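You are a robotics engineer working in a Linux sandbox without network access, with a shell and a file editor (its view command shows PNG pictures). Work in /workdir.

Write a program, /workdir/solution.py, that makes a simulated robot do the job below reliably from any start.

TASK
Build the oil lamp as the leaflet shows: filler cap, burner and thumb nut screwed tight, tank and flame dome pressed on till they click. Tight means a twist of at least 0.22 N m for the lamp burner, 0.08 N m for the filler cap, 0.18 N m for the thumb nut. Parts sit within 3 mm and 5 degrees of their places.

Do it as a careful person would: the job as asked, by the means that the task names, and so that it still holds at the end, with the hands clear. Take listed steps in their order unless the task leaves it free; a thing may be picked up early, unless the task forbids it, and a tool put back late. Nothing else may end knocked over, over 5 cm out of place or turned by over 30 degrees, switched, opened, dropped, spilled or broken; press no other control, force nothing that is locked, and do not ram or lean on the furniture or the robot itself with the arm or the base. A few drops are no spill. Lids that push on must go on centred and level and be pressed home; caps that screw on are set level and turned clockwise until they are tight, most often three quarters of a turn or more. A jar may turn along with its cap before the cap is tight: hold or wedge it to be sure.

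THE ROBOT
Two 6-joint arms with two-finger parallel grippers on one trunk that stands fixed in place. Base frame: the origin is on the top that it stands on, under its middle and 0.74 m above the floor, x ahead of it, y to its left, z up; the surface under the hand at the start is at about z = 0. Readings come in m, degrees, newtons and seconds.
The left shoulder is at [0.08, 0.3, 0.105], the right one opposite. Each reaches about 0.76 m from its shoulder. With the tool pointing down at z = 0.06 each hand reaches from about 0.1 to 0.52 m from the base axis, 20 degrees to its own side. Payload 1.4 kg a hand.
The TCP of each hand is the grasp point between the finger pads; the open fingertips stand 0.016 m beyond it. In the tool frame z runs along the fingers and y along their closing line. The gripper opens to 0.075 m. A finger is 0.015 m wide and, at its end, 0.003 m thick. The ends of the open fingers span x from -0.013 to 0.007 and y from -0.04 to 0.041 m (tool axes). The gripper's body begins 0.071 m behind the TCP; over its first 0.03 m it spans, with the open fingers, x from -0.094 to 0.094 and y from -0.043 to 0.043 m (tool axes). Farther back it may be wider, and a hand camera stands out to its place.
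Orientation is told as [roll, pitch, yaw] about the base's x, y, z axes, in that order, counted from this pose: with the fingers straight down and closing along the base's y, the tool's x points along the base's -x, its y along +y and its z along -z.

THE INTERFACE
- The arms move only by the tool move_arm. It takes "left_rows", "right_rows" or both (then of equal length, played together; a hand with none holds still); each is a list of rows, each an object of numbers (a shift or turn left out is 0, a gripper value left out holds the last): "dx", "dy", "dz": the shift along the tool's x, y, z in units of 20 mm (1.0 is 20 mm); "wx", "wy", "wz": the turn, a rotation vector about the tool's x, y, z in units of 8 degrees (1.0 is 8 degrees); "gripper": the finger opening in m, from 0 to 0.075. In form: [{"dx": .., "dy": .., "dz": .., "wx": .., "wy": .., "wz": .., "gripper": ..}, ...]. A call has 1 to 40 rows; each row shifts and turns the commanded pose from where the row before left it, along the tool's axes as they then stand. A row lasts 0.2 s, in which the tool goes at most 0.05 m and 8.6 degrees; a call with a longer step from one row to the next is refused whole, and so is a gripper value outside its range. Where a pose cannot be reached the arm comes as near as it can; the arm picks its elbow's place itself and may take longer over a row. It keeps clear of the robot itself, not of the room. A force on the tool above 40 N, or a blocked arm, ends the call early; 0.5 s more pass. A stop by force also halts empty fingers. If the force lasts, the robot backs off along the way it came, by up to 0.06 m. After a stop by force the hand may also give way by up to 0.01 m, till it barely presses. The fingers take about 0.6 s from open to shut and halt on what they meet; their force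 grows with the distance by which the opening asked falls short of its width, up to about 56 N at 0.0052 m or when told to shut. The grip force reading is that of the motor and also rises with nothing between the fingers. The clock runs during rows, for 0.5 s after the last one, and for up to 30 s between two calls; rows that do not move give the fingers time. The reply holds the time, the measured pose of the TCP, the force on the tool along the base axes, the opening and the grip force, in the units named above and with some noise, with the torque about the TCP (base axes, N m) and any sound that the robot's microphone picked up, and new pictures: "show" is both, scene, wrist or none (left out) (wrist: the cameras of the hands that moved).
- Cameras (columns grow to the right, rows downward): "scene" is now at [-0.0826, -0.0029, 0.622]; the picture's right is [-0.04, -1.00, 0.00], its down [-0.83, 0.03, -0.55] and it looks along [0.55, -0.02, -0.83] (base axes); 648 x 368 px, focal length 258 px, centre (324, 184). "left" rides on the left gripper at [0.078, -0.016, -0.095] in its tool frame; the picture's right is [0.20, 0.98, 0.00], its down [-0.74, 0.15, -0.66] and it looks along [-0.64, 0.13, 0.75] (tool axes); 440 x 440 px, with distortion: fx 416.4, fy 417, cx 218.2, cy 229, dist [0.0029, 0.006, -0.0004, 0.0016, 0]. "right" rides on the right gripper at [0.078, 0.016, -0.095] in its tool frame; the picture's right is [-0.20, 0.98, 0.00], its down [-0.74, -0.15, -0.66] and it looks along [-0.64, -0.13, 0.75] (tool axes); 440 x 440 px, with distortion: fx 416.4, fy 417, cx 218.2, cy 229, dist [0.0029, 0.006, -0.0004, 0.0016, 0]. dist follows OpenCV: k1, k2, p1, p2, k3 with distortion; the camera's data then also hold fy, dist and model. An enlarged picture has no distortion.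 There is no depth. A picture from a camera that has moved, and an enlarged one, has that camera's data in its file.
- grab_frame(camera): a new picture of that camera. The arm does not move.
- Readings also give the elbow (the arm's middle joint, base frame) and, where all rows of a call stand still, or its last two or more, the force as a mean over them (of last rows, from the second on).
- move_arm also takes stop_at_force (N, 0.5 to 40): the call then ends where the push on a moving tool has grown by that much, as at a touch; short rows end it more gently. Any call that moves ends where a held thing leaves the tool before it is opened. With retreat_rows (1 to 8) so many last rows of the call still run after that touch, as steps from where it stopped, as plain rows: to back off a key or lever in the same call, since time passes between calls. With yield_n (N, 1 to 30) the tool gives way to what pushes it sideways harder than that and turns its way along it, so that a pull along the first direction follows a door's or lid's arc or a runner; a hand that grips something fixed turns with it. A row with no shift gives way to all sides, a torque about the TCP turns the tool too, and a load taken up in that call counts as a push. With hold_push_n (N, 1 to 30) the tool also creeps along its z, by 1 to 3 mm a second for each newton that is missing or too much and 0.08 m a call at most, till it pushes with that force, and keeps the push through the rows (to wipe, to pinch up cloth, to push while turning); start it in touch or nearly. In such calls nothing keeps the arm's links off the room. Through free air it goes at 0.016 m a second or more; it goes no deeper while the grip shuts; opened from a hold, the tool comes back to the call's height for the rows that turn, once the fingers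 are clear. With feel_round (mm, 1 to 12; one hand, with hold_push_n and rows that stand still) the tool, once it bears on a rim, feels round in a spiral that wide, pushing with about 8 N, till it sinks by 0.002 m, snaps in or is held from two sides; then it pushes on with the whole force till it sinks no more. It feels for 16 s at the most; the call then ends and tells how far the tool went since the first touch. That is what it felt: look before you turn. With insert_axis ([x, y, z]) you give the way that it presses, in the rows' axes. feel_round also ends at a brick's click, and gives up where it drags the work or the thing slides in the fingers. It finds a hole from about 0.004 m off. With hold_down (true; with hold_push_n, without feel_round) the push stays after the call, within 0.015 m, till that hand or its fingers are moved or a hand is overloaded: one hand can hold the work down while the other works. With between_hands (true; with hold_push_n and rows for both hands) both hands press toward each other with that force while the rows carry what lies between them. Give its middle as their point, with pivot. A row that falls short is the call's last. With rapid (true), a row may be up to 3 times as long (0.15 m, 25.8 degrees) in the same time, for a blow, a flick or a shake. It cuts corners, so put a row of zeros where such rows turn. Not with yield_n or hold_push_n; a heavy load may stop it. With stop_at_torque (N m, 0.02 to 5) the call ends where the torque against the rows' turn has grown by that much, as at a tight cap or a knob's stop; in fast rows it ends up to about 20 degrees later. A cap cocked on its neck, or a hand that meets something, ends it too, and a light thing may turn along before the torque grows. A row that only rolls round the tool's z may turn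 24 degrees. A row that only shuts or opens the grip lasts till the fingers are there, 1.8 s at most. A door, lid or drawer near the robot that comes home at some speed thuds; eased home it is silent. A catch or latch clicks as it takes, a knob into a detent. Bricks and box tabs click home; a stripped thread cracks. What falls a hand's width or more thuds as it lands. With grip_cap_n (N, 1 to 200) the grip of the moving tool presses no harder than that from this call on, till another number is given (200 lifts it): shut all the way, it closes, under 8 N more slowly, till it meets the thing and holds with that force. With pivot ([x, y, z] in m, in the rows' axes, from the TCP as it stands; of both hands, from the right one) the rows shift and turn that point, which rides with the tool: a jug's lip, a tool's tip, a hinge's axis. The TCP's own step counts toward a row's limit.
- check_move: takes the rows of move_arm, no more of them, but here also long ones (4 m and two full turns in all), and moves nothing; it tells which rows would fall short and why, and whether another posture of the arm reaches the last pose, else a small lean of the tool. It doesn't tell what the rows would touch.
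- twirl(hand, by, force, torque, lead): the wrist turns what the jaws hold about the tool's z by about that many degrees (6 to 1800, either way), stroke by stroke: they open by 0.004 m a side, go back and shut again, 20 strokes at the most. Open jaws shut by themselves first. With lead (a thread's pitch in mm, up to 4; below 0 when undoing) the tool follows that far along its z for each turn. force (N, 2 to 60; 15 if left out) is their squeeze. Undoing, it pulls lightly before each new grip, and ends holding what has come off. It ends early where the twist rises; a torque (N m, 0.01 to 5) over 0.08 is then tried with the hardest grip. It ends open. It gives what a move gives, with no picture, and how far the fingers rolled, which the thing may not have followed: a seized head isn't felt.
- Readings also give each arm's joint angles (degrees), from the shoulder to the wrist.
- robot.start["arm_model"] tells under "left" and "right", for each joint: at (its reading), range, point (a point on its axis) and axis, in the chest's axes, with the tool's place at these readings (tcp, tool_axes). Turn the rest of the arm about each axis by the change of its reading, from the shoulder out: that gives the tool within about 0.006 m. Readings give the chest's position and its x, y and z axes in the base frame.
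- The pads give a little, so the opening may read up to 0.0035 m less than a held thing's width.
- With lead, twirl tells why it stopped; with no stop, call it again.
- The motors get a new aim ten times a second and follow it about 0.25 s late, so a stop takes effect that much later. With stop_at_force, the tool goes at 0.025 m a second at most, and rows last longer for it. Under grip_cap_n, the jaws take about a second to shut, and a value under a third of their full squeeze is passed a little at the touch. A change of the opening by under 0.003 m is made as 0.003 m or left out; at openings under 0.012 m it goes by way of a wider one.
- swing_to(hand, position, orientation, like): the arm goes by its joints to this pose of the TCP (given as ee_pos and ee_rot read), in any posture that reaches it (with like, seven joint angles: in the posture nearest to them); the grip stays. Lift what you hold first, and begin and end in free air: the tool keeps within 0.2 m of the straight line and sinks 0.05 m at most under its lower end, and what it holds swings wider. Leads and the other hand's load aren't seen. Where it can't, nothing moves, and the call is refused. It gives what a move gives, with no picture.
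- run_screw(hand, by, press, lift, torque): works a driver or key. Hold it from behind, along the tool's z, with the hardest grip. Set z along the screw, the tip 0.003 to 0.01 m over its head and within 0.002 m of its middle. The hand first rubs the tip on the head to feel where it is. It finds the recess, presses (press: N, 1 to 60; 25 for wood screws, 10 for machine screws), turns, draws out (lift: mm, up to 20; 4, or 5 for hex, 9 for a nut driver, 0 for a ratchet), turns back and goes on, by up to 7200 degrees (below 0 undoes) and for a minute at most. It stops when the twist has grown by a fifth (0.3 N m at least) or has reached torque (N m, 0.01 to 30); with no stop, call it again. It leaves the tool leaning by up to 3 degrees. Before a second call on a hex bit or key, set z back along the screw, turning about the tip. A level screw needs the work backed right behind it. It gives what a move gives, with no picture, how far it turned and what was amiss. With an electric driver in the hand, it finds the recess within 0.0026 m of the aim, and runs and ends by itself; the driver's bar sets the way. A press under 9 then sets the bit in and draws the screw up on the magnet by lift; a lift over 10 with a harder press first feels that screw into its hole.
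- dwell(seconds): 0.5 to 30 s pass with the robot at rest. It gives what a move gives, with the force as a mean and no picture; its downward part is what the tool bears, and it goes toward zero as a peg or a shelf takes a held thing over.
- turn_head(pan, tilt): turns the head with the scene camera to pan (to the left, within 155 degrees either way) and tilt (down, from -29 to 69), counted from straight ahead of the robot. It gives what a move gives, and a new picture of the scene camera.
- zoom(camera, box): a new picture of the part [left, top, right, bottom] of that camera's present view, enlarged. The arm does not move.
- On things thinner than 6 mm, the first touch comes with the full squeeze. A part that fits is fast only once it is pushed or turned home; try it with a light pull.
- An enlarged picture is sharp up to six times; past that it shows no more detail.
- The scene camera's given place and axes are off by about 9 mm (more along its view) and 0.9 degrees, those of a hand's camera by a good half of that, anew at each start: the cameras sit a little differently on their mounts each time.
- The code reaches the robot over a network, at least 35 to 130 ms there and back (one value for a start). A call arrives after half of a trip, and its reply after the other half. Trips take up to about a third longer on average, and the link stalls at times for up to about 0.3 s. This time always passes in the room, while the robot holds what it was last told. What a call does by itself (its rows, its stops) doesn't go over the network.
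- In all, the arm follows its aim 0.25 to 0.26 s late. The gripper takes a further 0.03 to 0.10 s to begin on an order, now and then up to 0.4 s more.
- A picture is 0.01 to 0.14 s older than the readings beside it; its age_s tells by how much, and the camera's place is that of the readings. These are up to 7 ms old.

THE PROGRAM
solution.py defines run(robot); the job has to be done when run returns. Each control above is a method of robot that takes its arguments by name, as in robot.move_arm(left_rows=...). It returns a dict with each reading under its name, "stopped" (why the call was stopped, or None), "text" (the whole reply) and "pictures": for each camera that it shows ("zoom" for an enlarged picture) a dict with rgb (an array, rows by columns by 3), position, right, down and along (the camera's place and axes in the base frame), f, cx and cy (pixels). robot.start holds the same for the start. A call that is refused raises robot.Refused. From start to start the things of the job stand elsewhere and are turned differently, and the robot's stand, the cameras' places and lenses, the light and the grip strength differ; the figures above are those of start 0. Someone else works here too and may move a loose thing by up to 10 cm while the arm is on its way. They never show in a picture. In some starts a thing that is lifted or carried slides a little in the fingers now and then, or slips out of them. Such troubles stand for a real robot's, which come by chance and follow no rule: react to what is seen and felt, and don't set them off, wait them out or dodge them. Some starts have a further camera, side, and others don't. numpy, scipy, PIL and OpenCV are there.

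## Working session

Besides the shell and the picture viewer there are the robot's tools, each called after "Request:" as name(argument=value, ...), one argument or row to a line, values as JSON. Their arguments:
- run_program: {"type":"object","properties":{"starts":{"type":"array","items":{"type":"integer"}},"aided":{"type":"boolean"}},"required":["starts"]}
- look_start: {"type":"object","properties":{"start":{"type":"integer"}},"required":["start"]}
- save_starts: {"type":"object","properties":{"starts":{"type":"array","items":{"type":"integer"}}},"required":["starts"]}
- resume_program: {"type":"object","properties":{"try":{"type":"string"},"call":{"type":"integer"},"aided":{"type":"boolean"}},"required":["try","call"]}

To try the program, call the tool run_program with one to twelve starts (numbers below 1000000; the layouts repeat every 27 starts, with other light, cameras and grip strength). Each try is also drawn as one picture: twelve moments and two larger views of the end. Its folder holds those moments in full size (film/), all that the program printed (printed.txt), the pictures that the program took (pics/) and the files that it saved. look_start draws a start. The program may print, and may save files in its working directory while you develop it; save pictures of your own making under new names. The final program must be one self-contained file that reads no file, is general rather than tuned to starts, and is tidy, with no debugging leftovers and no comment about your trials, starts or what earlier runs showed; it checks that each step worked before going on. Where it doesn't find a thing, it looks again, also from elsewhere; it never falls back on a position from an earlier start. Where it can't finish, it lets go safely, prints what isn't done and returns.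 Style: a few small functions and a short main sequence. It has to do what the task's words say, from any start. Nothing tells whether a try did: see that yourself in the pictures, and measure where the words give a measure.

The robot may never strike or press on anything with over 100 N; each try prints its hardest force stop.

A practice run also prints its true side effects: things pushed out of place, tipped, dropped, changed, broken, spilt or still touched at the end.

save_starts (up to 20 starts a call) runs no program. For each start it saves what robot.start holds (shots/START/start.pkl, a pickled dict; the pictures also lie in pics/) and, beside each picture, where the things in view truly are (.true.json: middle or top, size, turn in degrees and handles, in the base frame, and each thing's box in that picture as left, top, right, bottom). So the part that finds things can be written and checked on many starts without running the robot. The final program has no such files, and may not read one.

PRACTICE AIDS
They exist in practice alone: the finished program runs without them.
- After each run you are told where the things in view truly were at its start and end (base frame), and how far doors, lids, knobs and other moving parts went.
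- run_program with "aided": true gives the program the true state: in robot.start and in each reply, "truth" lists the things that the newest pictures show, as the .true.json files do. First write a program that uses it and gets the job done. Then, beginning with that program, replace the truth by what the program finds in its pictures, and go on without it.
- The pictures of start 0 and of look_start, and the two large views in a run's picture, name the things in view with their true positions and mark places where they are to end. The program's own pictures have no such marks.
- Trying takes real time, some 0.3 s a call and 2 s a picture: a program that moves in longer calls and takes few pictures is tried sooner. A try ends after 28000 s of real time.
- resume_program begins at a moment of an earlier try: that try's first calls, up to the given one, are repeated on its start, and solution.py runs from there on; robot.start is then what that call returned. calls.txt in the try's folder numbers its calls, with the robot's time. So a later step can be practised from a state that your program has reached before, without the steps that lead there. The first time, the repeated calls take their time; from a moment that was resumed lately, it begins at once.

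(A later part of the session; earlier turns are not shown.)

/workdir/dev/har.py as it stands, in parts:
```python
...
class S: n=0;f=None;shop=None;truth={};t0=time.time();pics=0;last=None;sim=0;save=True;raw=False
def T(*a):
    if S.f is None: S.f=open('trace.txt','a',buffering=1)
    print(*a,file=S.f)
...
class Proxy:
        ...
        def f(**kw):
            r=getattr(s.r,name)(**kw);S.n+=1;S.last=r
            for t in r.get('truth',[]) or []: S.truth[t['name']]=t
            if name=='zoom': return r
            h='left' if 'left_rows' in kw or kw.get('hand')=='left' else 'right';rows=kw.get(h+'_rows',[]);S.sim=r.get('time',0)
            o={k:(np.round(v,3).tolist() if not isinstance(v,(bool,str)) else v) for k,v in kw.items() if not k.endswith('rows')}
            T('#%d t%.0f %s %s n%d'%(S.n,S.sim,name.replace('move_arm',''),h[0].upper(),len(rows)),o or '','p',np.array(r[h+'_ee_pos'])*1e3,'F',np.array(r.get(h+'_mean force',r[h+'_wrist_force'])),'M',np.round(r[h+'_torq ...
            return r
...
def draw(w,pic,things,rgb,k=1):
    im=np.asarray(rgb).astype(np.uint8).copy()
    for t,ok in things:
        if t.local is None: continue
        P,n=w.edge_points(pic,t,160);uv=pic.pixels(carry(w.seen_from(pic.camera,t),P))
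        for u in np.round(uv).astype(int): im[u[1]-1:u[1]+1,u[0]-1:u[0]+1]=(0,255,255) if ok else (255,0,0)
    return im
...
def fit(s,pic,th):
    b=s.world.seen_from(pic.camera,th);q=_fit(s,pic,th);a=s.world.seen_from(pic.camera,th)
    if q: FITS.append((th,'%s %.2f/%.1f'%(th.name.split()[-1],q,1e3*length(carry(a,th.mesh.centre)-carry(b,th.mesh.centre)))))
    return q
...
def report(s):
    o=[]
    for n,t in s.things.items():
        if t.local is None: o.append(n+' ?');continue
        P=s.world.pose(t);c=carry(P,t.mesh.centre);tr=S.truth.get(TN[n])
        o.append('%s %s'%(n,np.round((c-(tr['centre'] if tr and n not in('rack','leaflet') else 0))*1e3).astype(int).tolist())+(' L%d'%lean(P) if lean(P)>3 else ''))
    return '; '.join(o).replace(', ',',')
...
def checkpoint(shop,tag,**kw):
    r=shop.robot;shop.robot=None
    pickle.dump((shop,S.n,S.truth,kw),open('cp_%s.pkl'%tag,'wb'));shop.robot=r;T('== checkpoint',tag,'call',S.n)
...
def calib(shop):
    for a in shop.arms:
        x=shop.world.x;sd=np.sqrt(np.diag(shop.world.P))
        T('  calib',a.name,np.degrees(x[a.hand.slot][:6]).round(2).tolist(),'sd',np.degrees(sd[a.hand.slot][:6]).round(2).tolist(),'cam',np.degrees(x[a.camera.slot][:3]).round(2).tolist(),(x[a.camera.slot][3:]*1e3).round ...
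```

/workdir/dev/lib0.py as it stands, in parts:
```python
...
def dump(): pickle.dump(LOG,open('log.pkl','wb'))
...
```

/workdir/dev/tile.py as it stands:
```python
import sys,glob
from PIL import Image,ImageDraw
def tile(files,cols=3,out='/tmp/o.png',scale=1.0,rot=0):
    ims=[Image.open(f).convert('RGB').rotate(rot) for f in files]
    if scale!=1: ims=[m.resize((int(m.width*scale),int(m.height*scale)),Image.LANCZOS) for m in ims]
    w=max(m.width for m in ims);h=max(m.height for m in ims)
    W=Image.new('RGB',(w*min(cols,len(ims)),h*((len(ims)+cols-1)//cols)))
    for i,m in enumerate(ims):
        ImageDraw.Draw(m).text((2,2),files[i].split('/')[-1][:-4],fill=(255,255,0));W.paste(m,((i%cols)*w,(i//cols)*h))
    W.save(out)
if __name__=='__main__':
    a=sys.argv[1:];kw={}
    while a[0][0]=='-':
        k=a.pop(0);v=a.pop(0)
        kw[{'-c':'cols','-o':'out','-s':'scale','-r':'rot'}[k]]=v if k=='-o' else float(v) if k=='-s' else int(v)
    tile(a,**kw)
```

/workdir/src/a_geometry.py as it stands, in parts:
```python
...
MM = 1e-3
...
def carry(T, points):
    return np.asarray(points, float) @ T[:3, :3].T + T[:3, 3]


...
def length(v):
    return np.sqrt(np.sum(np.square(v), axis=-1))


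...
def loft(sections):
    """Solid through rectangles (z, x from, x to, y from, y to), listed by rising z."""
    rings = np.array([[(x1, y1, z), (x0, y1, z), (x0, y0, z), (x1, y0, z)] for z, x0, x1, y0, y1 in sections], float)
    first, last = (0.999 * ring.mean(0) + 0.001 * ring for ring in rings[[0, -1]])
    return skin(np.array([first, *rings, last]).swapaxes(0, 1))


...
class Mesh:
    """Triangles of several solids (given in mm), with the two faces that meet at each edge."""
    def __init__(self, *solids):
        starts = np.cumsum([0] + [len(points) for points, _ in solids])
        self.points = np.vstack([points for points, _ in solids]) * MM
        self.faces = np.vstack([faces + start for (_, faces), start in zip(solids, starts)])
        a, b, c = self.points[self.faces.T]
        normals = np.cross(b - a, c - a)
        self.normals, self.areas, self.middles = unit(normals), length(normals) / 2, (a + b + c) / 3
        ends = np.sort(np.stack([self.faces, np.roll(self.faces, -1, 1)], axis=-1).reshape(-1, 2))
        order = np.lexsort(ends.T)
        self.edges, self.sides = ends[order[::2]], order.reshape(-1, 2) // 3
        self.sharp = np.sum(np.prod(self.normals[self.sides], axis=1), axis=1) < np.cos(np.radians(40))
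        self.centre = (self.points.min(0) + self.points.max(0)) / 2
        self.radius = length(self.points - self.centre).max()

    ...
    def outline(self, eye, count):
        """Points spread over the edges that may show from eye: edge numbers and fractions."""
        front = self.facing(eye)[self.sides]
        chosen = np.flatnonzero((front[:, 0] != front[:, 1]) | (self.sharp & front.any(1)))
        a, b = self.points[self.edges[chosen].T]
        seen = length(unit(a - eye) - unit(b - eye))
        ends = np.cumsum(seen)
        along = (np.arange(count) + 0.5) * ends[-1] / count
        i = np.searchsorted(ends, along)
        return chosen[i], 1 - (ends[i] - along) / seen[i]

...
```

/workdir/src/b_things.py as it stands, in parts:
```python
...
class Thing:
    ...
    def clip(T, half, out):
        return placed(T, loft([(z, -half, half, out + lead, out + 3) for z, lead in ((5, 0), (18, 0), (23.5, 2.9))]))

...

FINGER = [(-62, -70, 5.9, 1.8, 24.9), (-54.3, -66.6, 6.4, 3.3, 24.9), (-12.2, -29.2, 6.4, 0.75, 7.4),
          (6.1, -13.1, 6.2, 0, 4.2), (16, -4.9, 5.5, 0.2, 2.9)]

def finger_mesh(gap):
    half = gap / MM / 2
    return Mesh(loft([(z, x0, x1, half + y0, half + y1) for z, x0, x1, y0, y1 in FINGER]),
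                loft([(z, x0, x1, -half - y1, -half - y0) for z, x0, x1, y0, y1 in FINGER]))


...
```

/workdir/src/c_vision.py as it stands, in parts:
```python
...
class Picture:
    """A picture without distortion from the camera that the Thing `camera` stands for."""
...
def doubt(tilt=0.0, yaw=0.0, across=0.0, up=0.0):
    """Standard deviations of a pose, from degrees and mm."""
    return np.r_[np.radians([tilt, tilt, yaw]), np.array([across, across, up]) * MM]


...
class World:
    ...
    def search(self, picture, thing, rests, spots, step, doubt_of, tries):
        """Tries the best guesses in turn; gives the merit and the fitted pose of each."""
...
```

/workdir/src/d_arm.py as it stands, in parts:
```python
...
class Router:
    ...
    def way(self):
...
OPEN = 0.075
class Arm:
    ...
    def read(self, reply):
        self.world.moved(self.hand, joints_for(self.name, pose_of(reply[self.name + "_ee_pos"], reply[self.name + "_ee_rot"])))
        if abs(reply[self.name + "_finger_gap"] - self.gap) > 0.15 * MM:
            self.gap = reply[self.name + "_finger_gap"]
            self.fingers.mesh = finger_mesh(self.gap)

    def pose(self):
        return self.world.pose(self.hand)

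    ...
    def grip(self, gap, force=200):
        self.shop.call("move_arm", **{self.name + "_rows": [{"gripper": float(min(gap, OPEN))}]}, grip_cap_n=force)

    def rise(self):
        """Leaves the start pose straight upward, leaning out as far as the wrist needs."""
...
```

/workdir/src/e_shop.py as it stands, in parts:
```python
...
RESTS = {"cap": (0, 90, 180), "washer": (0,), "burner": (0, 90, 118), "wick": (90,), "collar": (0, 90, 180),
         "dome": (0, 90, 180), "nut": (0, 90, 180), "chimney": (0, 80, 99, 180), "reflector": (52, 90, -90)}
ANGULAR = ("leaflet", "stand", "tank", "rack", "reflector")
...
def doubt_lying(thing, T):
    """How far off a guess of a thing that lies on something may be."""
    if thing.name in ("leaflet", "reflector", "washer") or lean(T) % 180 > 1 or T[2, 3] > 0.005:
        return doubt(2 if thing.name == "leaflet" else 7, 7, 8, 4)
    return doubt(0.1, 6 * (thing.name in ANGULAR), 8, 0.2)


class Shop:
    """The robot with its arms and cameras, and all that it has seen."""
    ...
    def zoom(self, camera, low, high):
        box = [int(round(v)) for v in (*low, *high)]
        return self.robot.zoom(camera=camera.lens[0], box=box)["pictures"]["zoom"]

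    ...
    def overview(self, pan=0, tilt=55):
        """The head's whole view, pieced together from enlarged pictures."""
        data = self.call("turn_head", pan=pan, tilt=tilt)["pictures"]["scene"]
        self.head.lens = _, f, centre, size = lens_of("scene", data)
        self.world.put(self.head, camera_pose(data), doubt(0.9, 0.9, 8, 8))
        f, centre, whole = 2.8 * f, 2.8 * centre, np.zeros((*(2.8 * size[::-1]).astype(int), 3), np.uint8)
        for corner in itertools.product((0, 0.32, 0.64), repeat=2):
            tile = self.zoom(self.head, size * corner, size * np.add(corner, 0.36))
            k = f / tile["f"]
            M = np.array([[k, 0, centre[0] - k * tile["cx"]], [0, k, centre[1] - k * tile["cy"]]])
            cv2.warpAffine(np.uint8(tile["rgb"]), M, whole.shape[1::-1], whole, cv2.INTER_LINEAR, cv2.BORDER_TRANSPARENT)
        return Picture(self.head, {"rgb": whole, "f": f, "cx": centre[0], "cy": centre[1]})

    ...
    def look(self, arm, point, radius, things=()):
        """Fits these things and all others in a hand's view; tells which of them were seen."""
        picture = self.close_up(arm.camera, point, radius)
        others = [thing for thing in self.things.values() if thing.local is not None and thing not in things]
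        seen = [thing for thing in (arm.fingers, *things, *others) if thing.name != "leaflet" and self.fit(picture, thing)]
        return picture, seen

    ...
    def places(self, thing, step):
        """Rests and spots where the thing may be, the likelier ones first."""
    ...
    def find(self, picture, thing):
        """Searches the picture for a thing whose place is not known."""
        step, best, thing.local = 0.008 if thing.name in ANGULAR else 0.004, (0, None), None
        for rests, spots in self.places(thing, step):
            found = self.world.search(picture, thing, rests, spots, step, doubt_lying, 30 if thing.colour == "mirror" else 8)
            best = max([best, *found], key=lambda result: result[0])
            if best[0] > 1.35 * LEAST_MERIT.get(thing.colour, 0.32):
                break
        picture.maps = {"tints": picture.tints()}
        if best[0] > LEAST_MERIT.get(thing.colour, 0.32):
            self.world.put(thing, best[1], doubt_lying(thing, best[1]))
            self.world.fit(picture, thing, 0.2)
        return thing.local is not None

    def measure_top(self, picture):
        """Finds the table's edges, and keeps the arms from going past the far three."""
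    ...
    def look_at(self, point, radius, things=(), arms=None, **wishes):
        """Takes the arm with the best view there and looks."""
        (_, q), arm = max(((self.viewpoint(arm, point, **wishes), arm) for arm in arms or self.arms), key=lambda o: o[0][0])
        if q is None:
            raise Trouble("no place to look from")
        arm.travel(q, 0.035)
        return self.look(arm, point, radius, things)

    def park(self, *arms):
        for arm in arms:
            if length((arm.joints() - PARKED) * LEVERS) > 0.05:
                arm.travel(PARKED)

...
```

```bash
cd /workdir; python3 - <<'EOF'
import re
p='src/a_geometry.py';s=open(p).read()
s=s.replace('''        self.centre = (self.points.min(0) + self.points.max(0)) / 2
''','''        self.real = length(self.points[self.edges, :2]).max(1) > 0.05 * MM
        self.centre = (self.points.min(0) + self.points.max(0)) / 2
''')
s=s.replace('''chosen = np.flatnonzero((front[:, 0] != front[:, 1]) | (self.sharp & front.any(1)))''','''chosen = np.flatnonzero(self.real & ((front[:, 0] != front[:, 1]) | (self.sharp & front.any(1))))''')
open(p,'w').write(s)
p='src/b_things.py';s=open(p).read()
s=s.replace('''FINGER = [(-62, -70, 5.9, 1.8, 24.9), (-54.3, -66.6, 6.4, 3.3, 24.9), (-12.2, -29.2, 6.4, 0.75, 7.4),
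          (6.1, -13.1, 6.2, 0, 4.2), (16, -4.9, 5.5, 0.2, 2.9)]''','''FINGER = [(-62, -70, 5.9, 1.8, 24.9), (-54.3, -66.6, 6.4, 3.3, 24.9), (-42, -55.7, 6.4, 2.55, 19.8),
          (-12.2, -29.2, 6.4, 0.75, 7.4), (6.1, -13.1, 6.2, 0, 4.2), (16, -4.9, 5.5, 0.2, 2.9)]''')
s=s.replace('''    half = gap / MM / 2
    return Mesh(loft([(z, x0, x1, half + y0, half + y1) for z, x0, x1, y0, y1 in FINGER]),
                loft([(z, x0, x1, -half - y1, -half - y0) for z, x0, x1, y0, y1 in FINGER]))''','''    """Both fingers; only their outer part has edges true enough to be fitted."""
    half = gap / MM / 2
    mesh = Mesh(loft([(z, x0, x1, half + y0, half + y1) for z, x0, x1, y0, y1 in FINGER]),
                loft([(z, x0, x1, -half - y1, -half - y0) for z, x0, x1, y0, y1 in FINGER]))
    mesh.real = mesh.points[mesh.edges, 2].min(1) > -0.045
    return mesh''')
open(p,'w').write(s)
EOF
cat > /tmp/t1.py <<'EOF'
import sys;sys.path.insert(0,'/workdir/dev')
from har import *
ims=[]
for st in (0,4):
  for n in (2,4,7,9):
    pre,cam,data,_=pickle.load(open('/workdir/runs/014_start%d/raw%03d.pkl'%(st,n),'rb'))
    w=pickle.loads(pre);c=w.things[cam];f=w.things[cam.split()[0]+' fingers']
    if n in(2,7): keepw=None
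    gap=f.mesh.points[:,1].max()*2-0.0498;f.mesh=finger_mesh(gap)
    for t in w.things.values():
        if t.mesh is not None and not hasattr(t.mesh,'real'): t.mesh.real=np.ones(len(t.mesh.edges),bool)
    if keepw is not None: w.x,w.P=keepw
    pic=Picture(c,data);q=w.fit(pic,f,.38);keepw=(w.x,w.P)
    print(st,n,'%.2f'%q,np.degrees(w.x[c.slot][:3]),w.x[c.slot][3:]*1e3,np.sqrt(np.diag(w.P))[c.slot][3:]*1e3)
    ims.append(draw(w,pic,[(f,1)],data['rgb']))
Image.fromarray(np.vstack([np.hstack(ims[:4]),np.hstack(ims[4:])])).resize((1600,800)).save('/tmp/o.png')
EOF
python3 /tmp/t1.py
```

```text
0 2 0.92 [0.1 0.3 0. ] [ 1.7 -2.1  9.7] [0.7 0.4 0.9]
0 4 0.80 [ 0.2  0.2 -0. ] [ 2.  -2.2  9.3] [0.3 0.2 0.4]
0 7 0.80 [-0.2  0.3  0. ] [1.1 0.1 2.7] [0.7 0.4 1. ]
0 9 0.82 [-0.2  0.4  0. ] [1.7 0.2 1.6] [0.3 0.3 0.4]
4 2 0.83 [0.  0.1 0. ] [ 3.2  1.2 -4.5] [0.7 0.4 1. ]
4 4 0.80 [0.1 0.  0.1] [ 4.1  1.4 -5.6] [0.4 0.3 0.5]
4 7 0.79 [-0.2  0.  -0.1] [ 0.4  3.4 -5.2] [0.9 0.4 1.2]
4 9 0.73 [-0.3 -0.  -0.3] [ 1.2  3.2 -6.5] [0.4 0.3 0.4]
```

View /tmp/o.png

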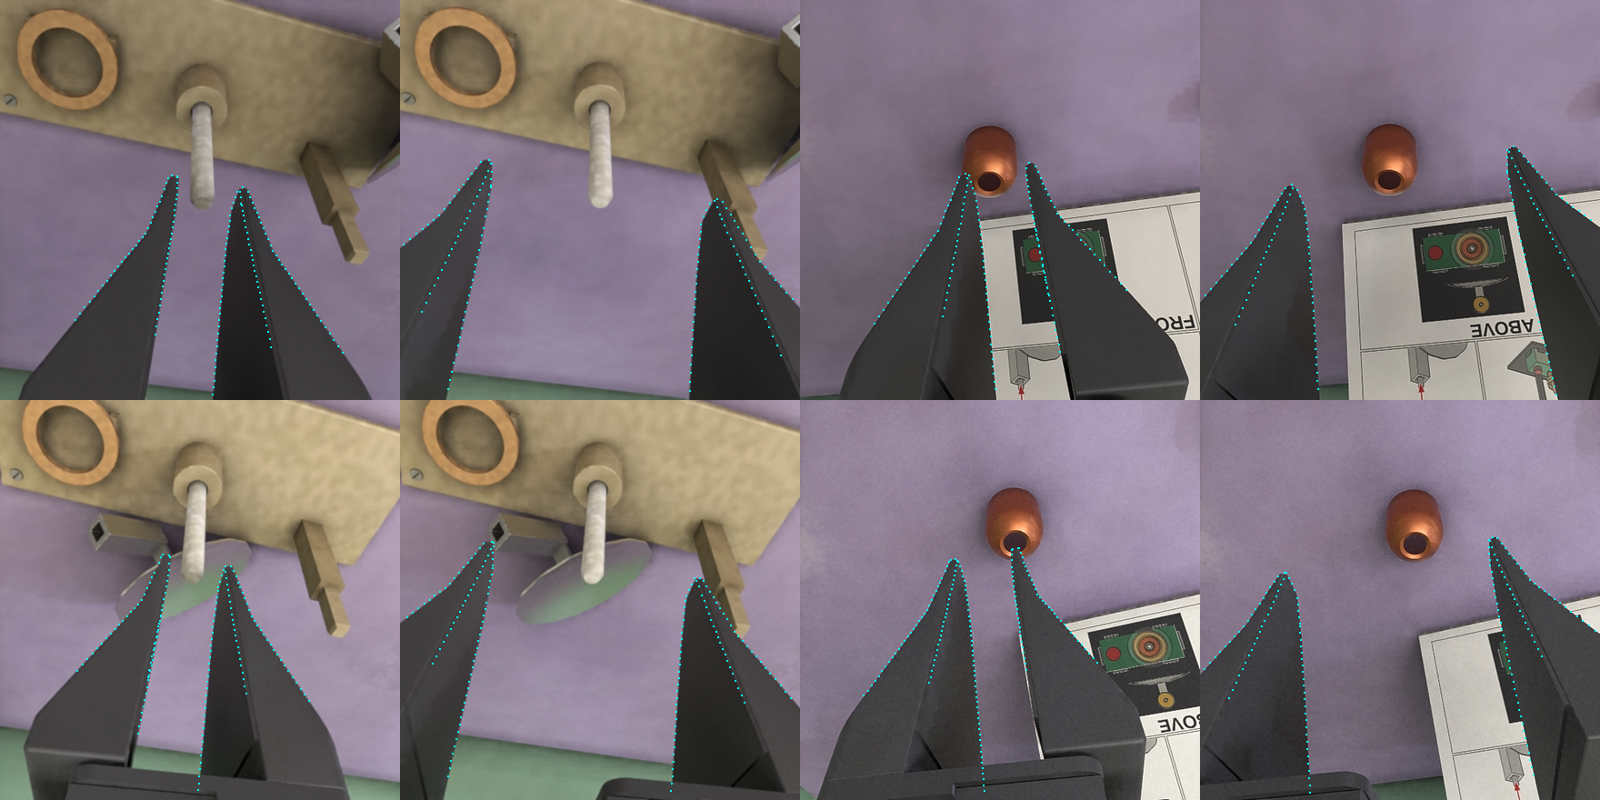

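```bash
cd /workdir; python3 - <<'EOF'
p='src/e_shop.py';s=open(p).read()
s=s.replace('''        f, centre, whole = 2.8 * f, 2.8 * centre, np.zeros((*(2.8 * size[::-1]).astype(int), 3), np.uint8)
        for corner in itertools.product((0, 0.32, 0.64), repeat=2):
            tile = self.zoom(self.head, size * corner, size * np.add(corner, 0.36))
            k = f / tile["f"]
            M = np.array([[k, 0, centre[0] - k * tile["cx"]], [0, k, centre[1] - k * tile["cy"]]])
            cv2.warpAffine(np.uint8(tile["rgb"]), M, whole.shape[1::-1], whole, cv2.INTER_LINEAR, cv2.BORDER_TRANSPARENT)
''','''        f, centre, whole = 2.8 * f, 2.8 * centre, np.zeros((*(2.8 * size[::-1]).astype(int), 3), np.float32)
        for corner in itertools.product((0, 0.32, 0.64), repeat=2):
            (x0, y0), (x1, y1) = np.int32(size * corner), np.int32(size * np.add(corner, 0.36))
            tile = self.zoom(self.head, (x0, y0), (x1, y1))
            gain = np.mean(data["rgb"][y0:y1, x0:x1], axis=(0, 1)) / np.mean(tile["rgb"], axis=(0, 1))
            k = f / tile["f"]
            M = np.array([[k, 0, centre[0] - k * tile["cx"]], [0, k, centre[1] - k * tile["cy"]]])
            cv2.warpAffine(np.float32(tile["rgb"] * gain), M, whole.shape[1::-1], whole, borderMode=cv2.BORDER_TRANSPARENT)
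''')
s=s.replace('''        return doubt(2 if thing.name == "leaflet" else 7, 7, 8, 4)''','''        return doubt(2 if thing.name == "leaflet" else 7, 7, 8, 7 if thing.name == "washer" else 4)''')
s=s.replace('''        for rests, spots in self.places(thing, step):
            found = self.world.search(picture, thing, rests, spots, step, doubt_lying, 30 if thing.colour == "mirror" else 8)
            best = max([best, *found], key=lambda result: result[0])''','''        for rests, spots in self.places(thing, step):
            found = self.world.search(picture, thing, rests, spots, step, doubt_lying, 30 if thing.colour == "mirror" else 8)
            best = max([(1.3 * best[0], best[1]), *found], key=lambda result: result[0])''') if False else s
open(p,'w').write(s)
EOF
cat > solution.py <<'EOF'
import sys; sys.path.insert(0,'/workdir/dev')
from har import *
def run(robot):
    S.raw=True
    shop=Shop(Proxy(robot))
    try:
        for arm in shop.arms:
            for gap in (0.02, OPEN):
                arm.grip(gap);shop.look(arm, arm.pose()[:3, 3], 1.0)
            arm.rise()
        shop.park(*shop.arms)
        pic=shop.overview();pickle.dump((pickle.dumps(shop.world),dict(rgb=np.uint8(np.clip(pic.rgb,0,255)),f=pic.f,cx=pic.centre[0],cy=pic.centre[1]),S.truth),open('ov.pkl','wb'))
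        for th in shop.things.values():
            if th.name!='reflector': shop.find(pic,th)
        shop.measure_top(pic);T(report(shop));del pic;S.ov=None
        for arm in shop.arms:
            stand = shop.things["stand"]
            for down in (-1, 1):
                shop.look_at(carry(shop.world.pose(stand), (0, 0, 0.04)), 1.0, [stand], [arm], distances=(0.3, 0.36), hidden=[stand], worth=lambda way: 6 * down * way[2])
            if arm.name=='left':
                for down in (-1,1):
                    shop.look_at(carry(shop.world.pose(shop.things['rack']), (-0.08, 0.025, 0.02)), 1.0, [shop.things['rack']], [arm], distances=(0.33,0.38), hidden=[shop.things['rack']], worth=lambda way: 6 * down * way[2])
            shop.park(arm)
        calib(shop);T(report(shop));checkpoint(shop,'ready')
    except Exception:
        import traceback;T(traceback.format_exc())
EOF
grep -n "1.3 \* best" src/e_shop.py
```

```text
(no output)
```

Request:
run_program(
  starts=[0,1,2,3,4,6],
  aided=true,
)

```text
start 0: the program ran to its end; ended at 84 s after 36 calls; force stops 0; side effects: none; picture: runs/015_start0/film.png
truly, at the start (base frame, m): lamp stand middle [0.389, -0.005, 0.106], turned -11.0 degrees; cork washer middle [0.405, 0.225, 0.02], turned -90.0 degrees; lamp wick middle [0.405, 0.295, 0.06], turned -90.0 degrees; chimney collar middle [0.193, 0.055, 0.01], turned -116.0 degrees; glass chimney middle [0.216, -0.06, 0.08], turned 164.0 degrees; tin reflector middle [0.374, 0.407, 0.023], turned 147.0 degrees; oil tank middle [0.27, 0.184, 0.033], turned 6.0 degrees; lamp burner middle [0.249, -0.242, 0.022], turned -96.0 degrees; flame dome middle [0.455, -0.312, 0.02], turned -34.0 degrees; filler cap middle [0.434,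 -0.158, 0.008], turned 110.0 degrees; thumb nut middle [0.094, -0.18, 0.007], turned -178.0 degrees; leaflet middle [0.609, -0.151, 0.133], turned -90.0 degrees
truly, at the end (base frame, m): lamp stand middle [0.389, -0.005, 0.106], turned -11.0 degrees; cork washer middle [0.405, 0.225, 0.02], turned -90.0 degrees; lamp wick middle [0.405, 0.295, 0.06], turned -90.0 degrees; chimney collar middle [0.193, 0.055, 0.01], turned -116.0 degrees; glass chimney middle [0.216, -0.06, 0.08], turned 164.0 degrees; tin reflector middle [0.374, 0.407, 0.023], turned 147.0 degrees; oil tank middle [0.27, 0.184, 0.033], turned 6.0 degrees; lamp burner middle [0.249, -0.242, 0.022], turned -96.0 degrees; flame dome middle [0.455, -0.312, 0.02], turned -34.0 degrees; filler cap middle [0.434, -0.158, 0.008], turned 110.0 degrees; thumb nut middle [0.094, -0.18, 0.007], turned -178.0 degrees

start 1: the program ran to its end; ended at 83 s after 36 calls; force stops 0; side effects: none; picture: runs/015_start1/film.png
truly, at the start (base frame, m): lamp stand middle [0.329, 0.144, 0.106], turned -13.0 degrees; cork washer middle [0.405, 0.325, 0.02], turned -90.0 degrees; lamp wick middle [0.405, 0.395, 0.06], turned -90.0 degrees; chimney collar middle [0.145, -0.099, 0.01], turned 32.0 degrees; glass chimney middle [0.427, -0.177, 0.08], turned -145.0 degrees; oil tank middle [0.22, 0.34, 0.033], turned 53.0 degrees; lamp burner middle [0.402, -0.04, 0.022], turned 106.0 degrees; flame dome middle [0.374, -0.284, 0.02], turned 78.0 degrees; filler cap middle [0.317, -0.052, 0.008], turned 79.0 degrees; thumb nut middle [0.234, -0.178, 0.007], turned 35.0 degrees; leaflet middle [0.609, -0.153, 0.133], turned -91.0 degrees
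truly, at the end (base frame, m): lamp stand middle [0.329, 0.144, 0.106], turned -13.0 degrees; cork washer middle [0.405, 0.325, 0.02], turned -90.0 degrees; lamp wick middle [0.405, 0.395, 0.06], turned -90.0 degrees; chimney collar middle [0.145, -0.099, 0.01], turned 32.0 degrees; glass chimney middle [0.427, -0.177, 0.08], turned -145.0 degrees; tin reflector middle [0.406, 0.583, 0.016], turned -36.0 degrees; oil tank middle [0.22, 0.34, 0.033], turned 53.0 degrees; lamp burner middle [0.402, -0.04, 0.022], turned 106.0 degrees; flame dome middle [0.374, -0.284, 0.02], turned 78.0 degrees; filler cap middle [0.317, -0.052, 0.008], turned 79.0 degrees; thumb nut middle [0.234, -0.178, 0.007], turned 35.0 degrees

start 2: the program ran to its end; ended at 45 s after 26 calls; force stops 0; side effects: none; picture: runs/015_start2/film.png
truly, at the start (base frame, m): lamp stand middle [0.365, -0.037, 0.106], turned -52.0 degrees; cork washer middle [0.269, 0.092, 0.02], turned -45.0 degrees; lamp wick middle [0.219, 0.141, 0.06], turned -45.0 degrees; chimney collar middle [0.354, -0.394, 0.01], turned 175.0 degrees; glass chimney middle [0.581, -0.312, 0.08], turned 38.0 degrees; tin reflector middle [0.036, 0.168, 0.022], turned 68.0 degrees; oil tank middle [0.145, -0.07, 0.033], turned -112.0 degrees; lamp burner middle [0.509, -0.165, 0.022], turned 37.0 degrees; flame dome middle [0.254, -0.14, 0.02], turned -83.0 degrees; filler cap middle [0.248, -0.223, 0.008], turned -128.0 degrees; thumb nut middle [0.545, -0.239, 0.007], turned -78.0 degrees; leaflet middle [0.642, 0.047, 0.133], turned -43.0 degrees
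truly, at the end (base frame, m): lamp stand middle [0.365, -0.037, 0.106], turned -52.0 degrees; cork washer middle [0.269, 0.092, 0.02], turned -45.0 degrees; chimney collar middle [0.354, -0.394, 0.01], turned 175.0 degrees; glass chimney middle [0.581, -0.312, 0.08], turned 38.0 degrees; tin reflector middle [0.036, 0.168, 0.022], turned 68.0 degrees; oil tank middle [0.145, -0.07, 0.033], turned -112.0 degrees; lamp burner middle [0.509, -0.165, 0.022], turned 37.0 degrees; flame dome middle [0.254, -0.14, 0.02], turned -83.0 degrees; filler cap middle [0.248, -0.223, 0.008], turned -128.0 degrees; thumb nut middle [0.545, -0.239, 0.007], turned -78.0 degrees; leaflet middle [0.642, 0.047, 0.133], turned -43.0 degrees

start 3: the program ran to its end; ended at 85 s after 37 calls; force stops 0; side effects: none; picture: runs/015_start3/film.png
truly, at the start (base frame, m): lamp stand middle [0.357, 0.254, 0.106], turned 114.0 degrees; cork washer middle [0.404, 0.442, 0.016], turned -88.0 degrees; chimney collar middle [0.267, -0.03, 0.01], turned -67.0 degrees; glass chimney middle [0.442, -0.1, 0.08], turned 166.0 degrees; oil tank middle [0.146, 0.455, 0.033], turned 170.0 degrees; lamp burner middle [0.336, 0.101, 0.022], turned 170.0 degrees; flame dome middle [0.304, -0.109, 0.02], turned 120.0 degrees; filler cap middle [0.383, 0.001, 0.008], turned -126.0 degrees; thumb nut middle [0.231, -0.185, 0.007], turned -46.0 degrees; leaflet middle [0.612, 0.079, 0.133], turned -89.0 degrees
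truly, at the end (base frame, m): lamp stand middle [0.357, 0.254, 0.106], turned 114.0 degrees; cork washer middle [0.404, 0.442, 0.016], turned -88.0 degrees; lamp wick middle [0.405, 0.495, 0.06], turned -90.0 degrees; chimney collar middle [0.267, -0.03, 0.01], turned -67.0 degrees; glass chimney middle [0.442, -0.1, 0.08], turned 166.0 degrees; tin reflector middle [0.5, 0.645, 0.016], turned -97.0 degrees; oil tank middle [0.146, 0.455, 0.033], turned 170.0 degrees; lamp burner middle [0.336, 0.101, 0.022], turned 170.0 degrees; flame dome middle [0.304, -0.109, 0.02], turned 120.0 degrees; filler cap middle [0.383, 0.001, 0.008], turned -126.0 degrees; thumb nut middle [0.231, -0.185, 0.007], turned -46.0 degrees

start 4: the program ran to its end; ended at 81 s after 36 calls; force stops 0; side effects: none; picture: runs/015_start4/film.png
truly, at the start (base frame, m): lamp stand middle [0.396, 0.047, 0.106], turned 74.0 degrees; cork washer middle [0.405, 0.225, 0.02], turned -90.0 degrees; lamp wick middle [0.405, 0.295, 0.06], turned -90.0 degrees; chimney collar middle [0.391, -0.125, 0.01], turned -35.0 degrees; glass chimney middle [0.274, -0.416, 0.08], turned -50.0 degrees; tin reflector middle [0.471, 0.29, 0.016], turned 153.0 degrees; oil tank middle [0.198, 0.207, 0.033], turned 8.0 degrees; lamp burner middle [0.262, -0.198, 0.022], turned 63.0 degrees; flame dome middle [0.435, -0.292, 0.02], turned -20.0 degrees; filler cap middle [0.317, -0.127, 0.008], turned 173.0 degrees; thumb nut middle [0.2, -0.107, 0.007], turned 82.0 degrees; leaflet middle [0.625, -0.097, 0.133], turned -87.0 degrees
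truly, at the end (base frame, m): lamp stand middle [0.348, 0.066, 0.106], turned 72.0 degrees; cork washer middle [0.405, 0.225, 0.02], turned -90.0 degrees; lamp wick middle [0.405, 0.295, 0.06], turned -90.0 degrees; chimney collar middle [0.391, -0.125, 0.01], turned -35.0 degrees; glass chimney middle [0.274, -0.416, 0.08], turned -50.0 degrees; tin reflector middle [0.471, 0.29, 0.016], turned 153.0 degrees; oil tank middle [0.198, 0.207, 0.033], turned 8.0 degrees; lamp burner middle [0.262, -0.198, 0.022], turned 63.0 degrees; flame dome middle [0.435, -0.292, 0.02], turned -20.0 degrees; filler cap middle [0.317, -0.127, 0.008], turned 173.0 degrees; thumb nut middle [0.2, -0.107, 0.007], turned 82.0 degrees

start 6: the program ran to its end; ended at 20 s after 22 calls; force stops 0; side effects: none; picture: runs/015_start6/film.png
truly, at the start (base frame, m): lamp stand middle [0.182, 0.107, 0.106], turned -86.0 degrees; cork washer middle [0.405, 0.325, 0.02], turned -90.0 degrees; lamp wick middle [0.405, 0.395, 0.06], turned -90.0 degrees; chimney collar middle [0.347, 0.017, 0.01], turned -15.0 degrees; glass chimney middle [0.438, -0.222, 0.08], turned 28.0 degrees; tin reflector middle [0.524, 0.393, 0.016], turned -160.0 degrees; oil tank middle [0.503, 0.204, 0.033], turned -168.0 degrees; lamp burner middle [0.327, 0.223, 0.022], turned 27.0 degrees; flame dome middle [0.198, -0.127, 0.02], turned 7.0 degrees; filler cap middle [0.309, -0.243, 0.008], turned 117.0 degrees; thumb nut middle [0.164, -0.223, 0.007], turned -83.0 degrees; leaflet middle [0.634, -0.122, 0.133], turned -93.0 degrees
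truly, at the end (base frame, m): lamp stand middle [0.182, 0.107, 0.106], turned -86.0 degrees; cork washer middle [0.405, 0.325, 0.02], turned -90.0 degrees; lamp wick middle [0.405, 0.395, 0.06], turned -90.0 degrees; chimney collar middle [0.347, 0.017, 0.01], turned -15.0 degrees; glass chimney middle [0.438, -0.222, 0.08], turned 28.0 degrees; tin reflector middle [0.524, 0.393, 0.016], turned -160.0 degrees; oil tank middle [0.503, 0.204, 0.033], turned -168.0 degrees; lamp burner middle [0.327, 0.223, 0.022], turned 27.0 degrees; flame dome middle [0.198, -0.127, 0.02], turned 7.0 degrees; filler cap middle [0.309, -0.243, 0.008], turned 117.0 degrees; thumb nut middle [0.164, -0.223, 0.007], turned -83.0 degrees
```

```bash
cd /workdir; for s in 0 1 2 3 4 6; do echo "== $s"; grep -v '^#' runs/015_start$s/trace.txt | tail -n +5 | cut -c1-330; done
```

```text
== 0
leaflet [617,-154,128]; stand [5,4,0]; tank [1,4,0]; rack [408,307,49]; cap [9,3,-1]; washer [10,9,-10]; burner [1,4,-2] L141; wick [0,6,1]; collar [2,2,0]; dome [9,2,0]; nut [3,1,0]; chimney [5,1,0]; reflector ?
  #24 look L: fingers 0.84/0.1, stand 0.53/14.0, cap 0.58/2.4, dome 0.90/2.0 
  #26 look L: fingers 0.79/0.1, stand 0.72/8.3, tank 0.71/0.9, washer 0.76/13.6, dome 0.81/2.9, chimney 0.76/1.6 
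  #28 look L: fingers 0.83/0.0, rack 0.63/3.1, washer 0.75/0.8, wick 0.78/1.3 
  #30 look L: fingers 0.85/0.1, rack 0.46/2.2, washer 0.61/0.2, wick 0.77/1.2 
  #33 look R: fingers 0.88/0.1, stand 0.66/6.4, tank 0.73/1.3, rack 0.58/0.5, cap 0.48/3.5, washer 0.48/0.2, wick 0.58/0.1, chimney 0.70/0.9 
  #35 look R: fingers 0.92/0.1, stand 0.62/2.3, tank 0.69/0.2, rack 0.59/0.3, washer 0.49/0.1, wick 0.50/0.4, chimney 0.57/1.0 
  calib left [-0.09, 0.16, -0.5, 1.11, 0.35, 1.73] sd [0.17, 0.12, 0.15, 0.13, 0.09, 0.16] cam [0.05, -0.11, -0.13] [2.4, -2.6, 10.0]
  calib right [0.62, -0.41, -0.12, 0.22, 1.15, -1.91] sd [0.19, 0.34, 0.3, 0.22, 0.2, 0.25] cam [-0.28, 0.38, 0.07] [1.7, 0.2, 1.9]
leaflet [610,-160,125]; stand [-2,0,-1]; tank [-3,1,0]; rack [404,302,49]; cap [-2,-1,0]; washer [-3,1,0]; burner [-8,2,-4] L141; wick [-2,2,0]; collar [-3,1,0]; dome [-2,-2,-1]; nut [-5,1,0]; chimney [-3,0,1]; reflector ?
== checkpoint ready call 36
== 1
leaflet [576,-137,138]; stand [-10,15,0]; tank [-12,16,0]; rack [395,418,49]; cap [-8,14,-1]; washer [-4,21,-8]; burner [-12,14,-6] L138; wick [-13,16,1]; collar [-10,12,0]; dome [-8,12,0]; nut [-10,13,0]; chimney [-7,13,0]; reflector ?
  #24 look L: fingers 0.79/0.0, stand 0.50/17.3, rack 0.49/3.0, cap 0.68/1.3 
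  #26 look L: fingers 0.79/0.1, stand 0.62/3.0, washer 0.69/7.5 
  #28 look L: fingers 0.89/0.0, rack 0.62/8.1, washer 0.70/3.5, wick 0.71/2.0 
  #30 look L: fingers 0.87/0.0, rack 0.55/2.4, washer 0.71/0.6, wick 0.83/1.5 
  #33 look R: fingers 0.82/0.1, stand 0.61/8.6, tank 0.85/0.7, rack 0.50/1.5, washer 0.52/0.6, wick 0.81/0.3 
  #35 look R: fingers 0.90/0.1, stand 0.74/3.3, tank 0.57/0.6, rack 0.52/0.6, washer 0.50/0.2, wick 0.50/0.8 
  calib left [0.79, -0.37, -0.2, 0.1, 2.54, -1.31] sd [0.18, 0.13, 0.15, 0.13, 0.09, 0.16] cam [0.06, 0.16, 0.06] [1.8, 2.1, 4.6]
  calib right [-0.95, 0.48, 0.01, 1.25, -1.17, -0.87] sd [0.13, 0.24, 0.28, 0.24, 0.19, 0.22] cam [0.06, 0.41, -0.23] [-3.6, 1.4, -3.7]
leaflet [582,-152,137]; stand [0,4,-1]; tank [0,6,0]; rack [407,405,49]; cap [-2,3,-1]; washer [0,4,0]; burner [-6,2,-6] L138; wick [1,4,0]; collar [-4,4,0]; dome [-5,0,0]; nut [-5,3,0]; chimney [-2,0,0]; reflector ?
== checkpoint ready call 36
== 2
leaflet [626,39,136]; stand [0,5,-1]; tank [-1,2,0]; rack [212,148,49]; cap [2,1,-1]; washer [3,5,-11]; burner [-3,7,-8] L135; wick [-2,4,-1]; collar [4,2,0]; dome [0,2,0]; nut [3,5,0]; chimney [5,5,0]; reflector ?
  #24 look L: fingers 0.76/0.0, stand 0.63/18.0, dome 0.89/0.2, nut 0.70/1.3, chimney 0.64/1.7 
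  #26 look L: fingers 0.87/0.0, stand 0.71/4.3, rack 0.44/2.3, washer 0.68/12.1, dome 0.74/1.4, nut 0.56/1.0, chimney 0.61/1.2 
Traceback (most recent call last):
  File "solution.py", line 22, in run
    shop.look_at(carry(shop.world.pose(shop.things['rack']), (-0.08, 0.025, 0.02)), 1.0, [shop.things['rack']], [arm], distances=(0.33,0.38), hidden=[shop.things['rack']], worth=lambda way: 6 * down * way[2])
    ~~~~~~~~~~~~^^^^^^^^^^^^^^^^^^^^^^^^^^^^^^^^^^^^^^^^^^^^^^^^^^^^^^^^^^^^^^^^^^^^^^^^^^^^^^^^^^^^^^^^^^^^^^^^^^^^^^^^^^^^^^^^^^^^^^^^^^^^^^^^^^^^^^^^^^^^^^^^^^^^^^^^^^^^^^^^^^^^^^^^^^^^^^^^^^^^^^^^^^^^^^^^
  File "/workdir/src/e_shop.py", line 166, in look_at
    raise Trouble("no place to look from")
a_geometry.Trouble: no place to look from

== 3
leaflet [613,89,135]; stand [18,4,-1]; tank [17,5,0]; rack [425,505,49]; cap [19,2,-1]; washer [21,8,-5] L13; burner [17,3,0]; wick [17,3,1]; collar [16,2,0]; dome [15,2,0]; nut [15,1,0]; chimney [19,1,0]; reflector ?
  #24 look L: fingers 0.90/0.0, stand 0.54/21.7, rack 0.72/2.5, burner 0.66/0.3 
  #26 look L: fingers 0.89/0.1, stand 0.43/4.6, wick 0.63/12.3 
  #29 look L: fingers 0.92/0.0, rack 0.66/6.3, washer 0.71/7.6, wick 0.82/9.3 
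  #31 look L: fingers 0.90/0.0, rack 0.55/4.3, washer 0.85/0.3, wick 0.85/0.4 
  #34 look R: fingers 0.85/0.1, stand 0.61/18.3, rack 0.50/1.7, washer 0.72/0.9, wick 0.46/0.5 
  #36 look R: fingers 0.87/0.0, stand 0.65/4.4, tank 0.69/0.7, rack 0.41/1.1, washer 0.56/0.5, burner 0.56/0.8, wick 0.49/0.3 
  calib left [1.16, 0.1, -0.48, -1.89, 1.1, -1.31] sd [0.18, 0.13, 0.14, 0.12, 0.09, 0.15] cam [0.46, 0.5, -0.37] [-2.2, -2.3, 3.8]
  calib right [-0.69, -0.53, 0.24, -1.77, 0.22, 0.95] sd [0.12, 0.2, 0.24, 0.23, 0.2, 0.19] cam [-0.26, 0.32, -0.25] [-6.4, -3.7, 3.7]
leaflet [606,82,134]; stand [11,-2,-1]; tank [11,1,0]; rack [419,499,49]; cap [11,-3,-1]; washer [12,-1,0] L13; burner [10,-2,0]; wick [13,-1,0]; collar [8,-3,0]; dome [7,-3,0]; nut [7,-4,0]; chimney [10,-4,0]; reflector ?
== checkpoint ready call 37
== 4
leaflet [600,-105,139]; stand [1,-5,-1]; tank [0,-2,0]; rack [409,298,49]; cap [-1,-5,-1]; washer [11,0,-11]; burner [-6,-4,-5] L142; wick [3,-3,-1]; collar [-2,-6,0]; dome [-2,-7,0]; nut [-3,-3,0]; chimney [-4,-8,0]; reflector ?
  #24 look L: fingers 0.84/0.1, stand 0.31/46.7 
  #26 look L: fingers 0.80/0.1 MISS stand
  #28 look L: fingers 0.85/0.0, wick 0.39/14.8 MISS rack
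  #30 look L: fingers 0.87/0.0, washer 0.46/7.3, wick 0.51/4.7 MISS rack
  #33 look R: fingers 0.82/0.0, rack 0.48/41.7 MISS stand
  #35 look R: fingers 0.83/0.0, rack 0.38/18.3, washer 0.42/4.8 MISS stand
  calib left [-1.74, 1.45, -1.23, -6.93, -1.06, 0.5] sd [0.3, 0.28, 0.3, 0.27, 0.22, 0.45] cam [0.09, -0.19, 0.16] [4.5, 1.3, -5.2]
  calib right [-0.95, 1.08, -0.09, -0.2, 2.19, 1.38] sd [0.23, 0.3, 0.52, 0.55, 0.19, 0.54] cam [-0.27, 0.36, -0.26] [0.7, 3.3, -6.9]
leaflet [600,-101,139]; stand [50,-20,0]; tank [2,4,0]; rack [411,302,49]; cap [-1,0,-1]; washer [4,1,0] L4; burner [-6,1,-5] L142; wick [-8,-7,16]; collar [-2,-1,0]; dome [-4,-3,0]; nut [-3,3,0]; chimney [-6,-3,0]; reflector ?
== checkpoint ready call 36
== 6
leaflet [628,-119,138]; stand [16,0,0]; tank [18,3,0]; rack [423,404,49]; cap [19,-1,-1]; washer [22,6,-6]; burner [17,2,0]; wick [16,3,0]; collar [17,1,0]; dome [17,0,0]; nut [16,0,0]; chimney [20,-1,0]; reflector ?
Traceback (most recent call last):
  File "solution.py", line 19, in run
    shop.look_at(carry(shop.world.pose(stand), (0, 0, 0.04)), 1.0, [stand], [arm], distances=(0.3, 0.36), hidden=[stand], worth=lambda way: 6 * down * way[2])
    ~~~~~~~~~~~~^^^^^^^^^^^^^^^^^^^^^^^^^^^^^^^^^^^^^^^^^^^^^^^^^^^^^^^^^^^^^^^^^^^^^^^^^^^^^^^^^^^^^^^^^^^^^^^^^^^^^^^^^^^^^^^^^^^^^^^^^^^^^^^^^^^^^^^^^^^^^^
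  File "/workdir/src/e_shop.py", line 166, in look_at
    raise Trouble("no place to look from")
a_geometry.Trouble: no place to look from
```

```bash
cd /workdir; python3 dev/tile.py -c 4 -s 0.6 -o /tmp/o.png runs/015_start0/v028.jpg runs/015_start0/v030.jpg runs/015_start1/v028.jpg runs/015_start1/v030.jpg runs/015_start3/v029.jpg runs/015_start3/v031.jpg runs/015_start4/v024.jpg runs/015_start4/v030.jpg; python3 -c "
from PIL import Image;print(Image.open('/workdir/runs/015_start0/v028.jpg').size)"
```

```text
(440, 440)
```

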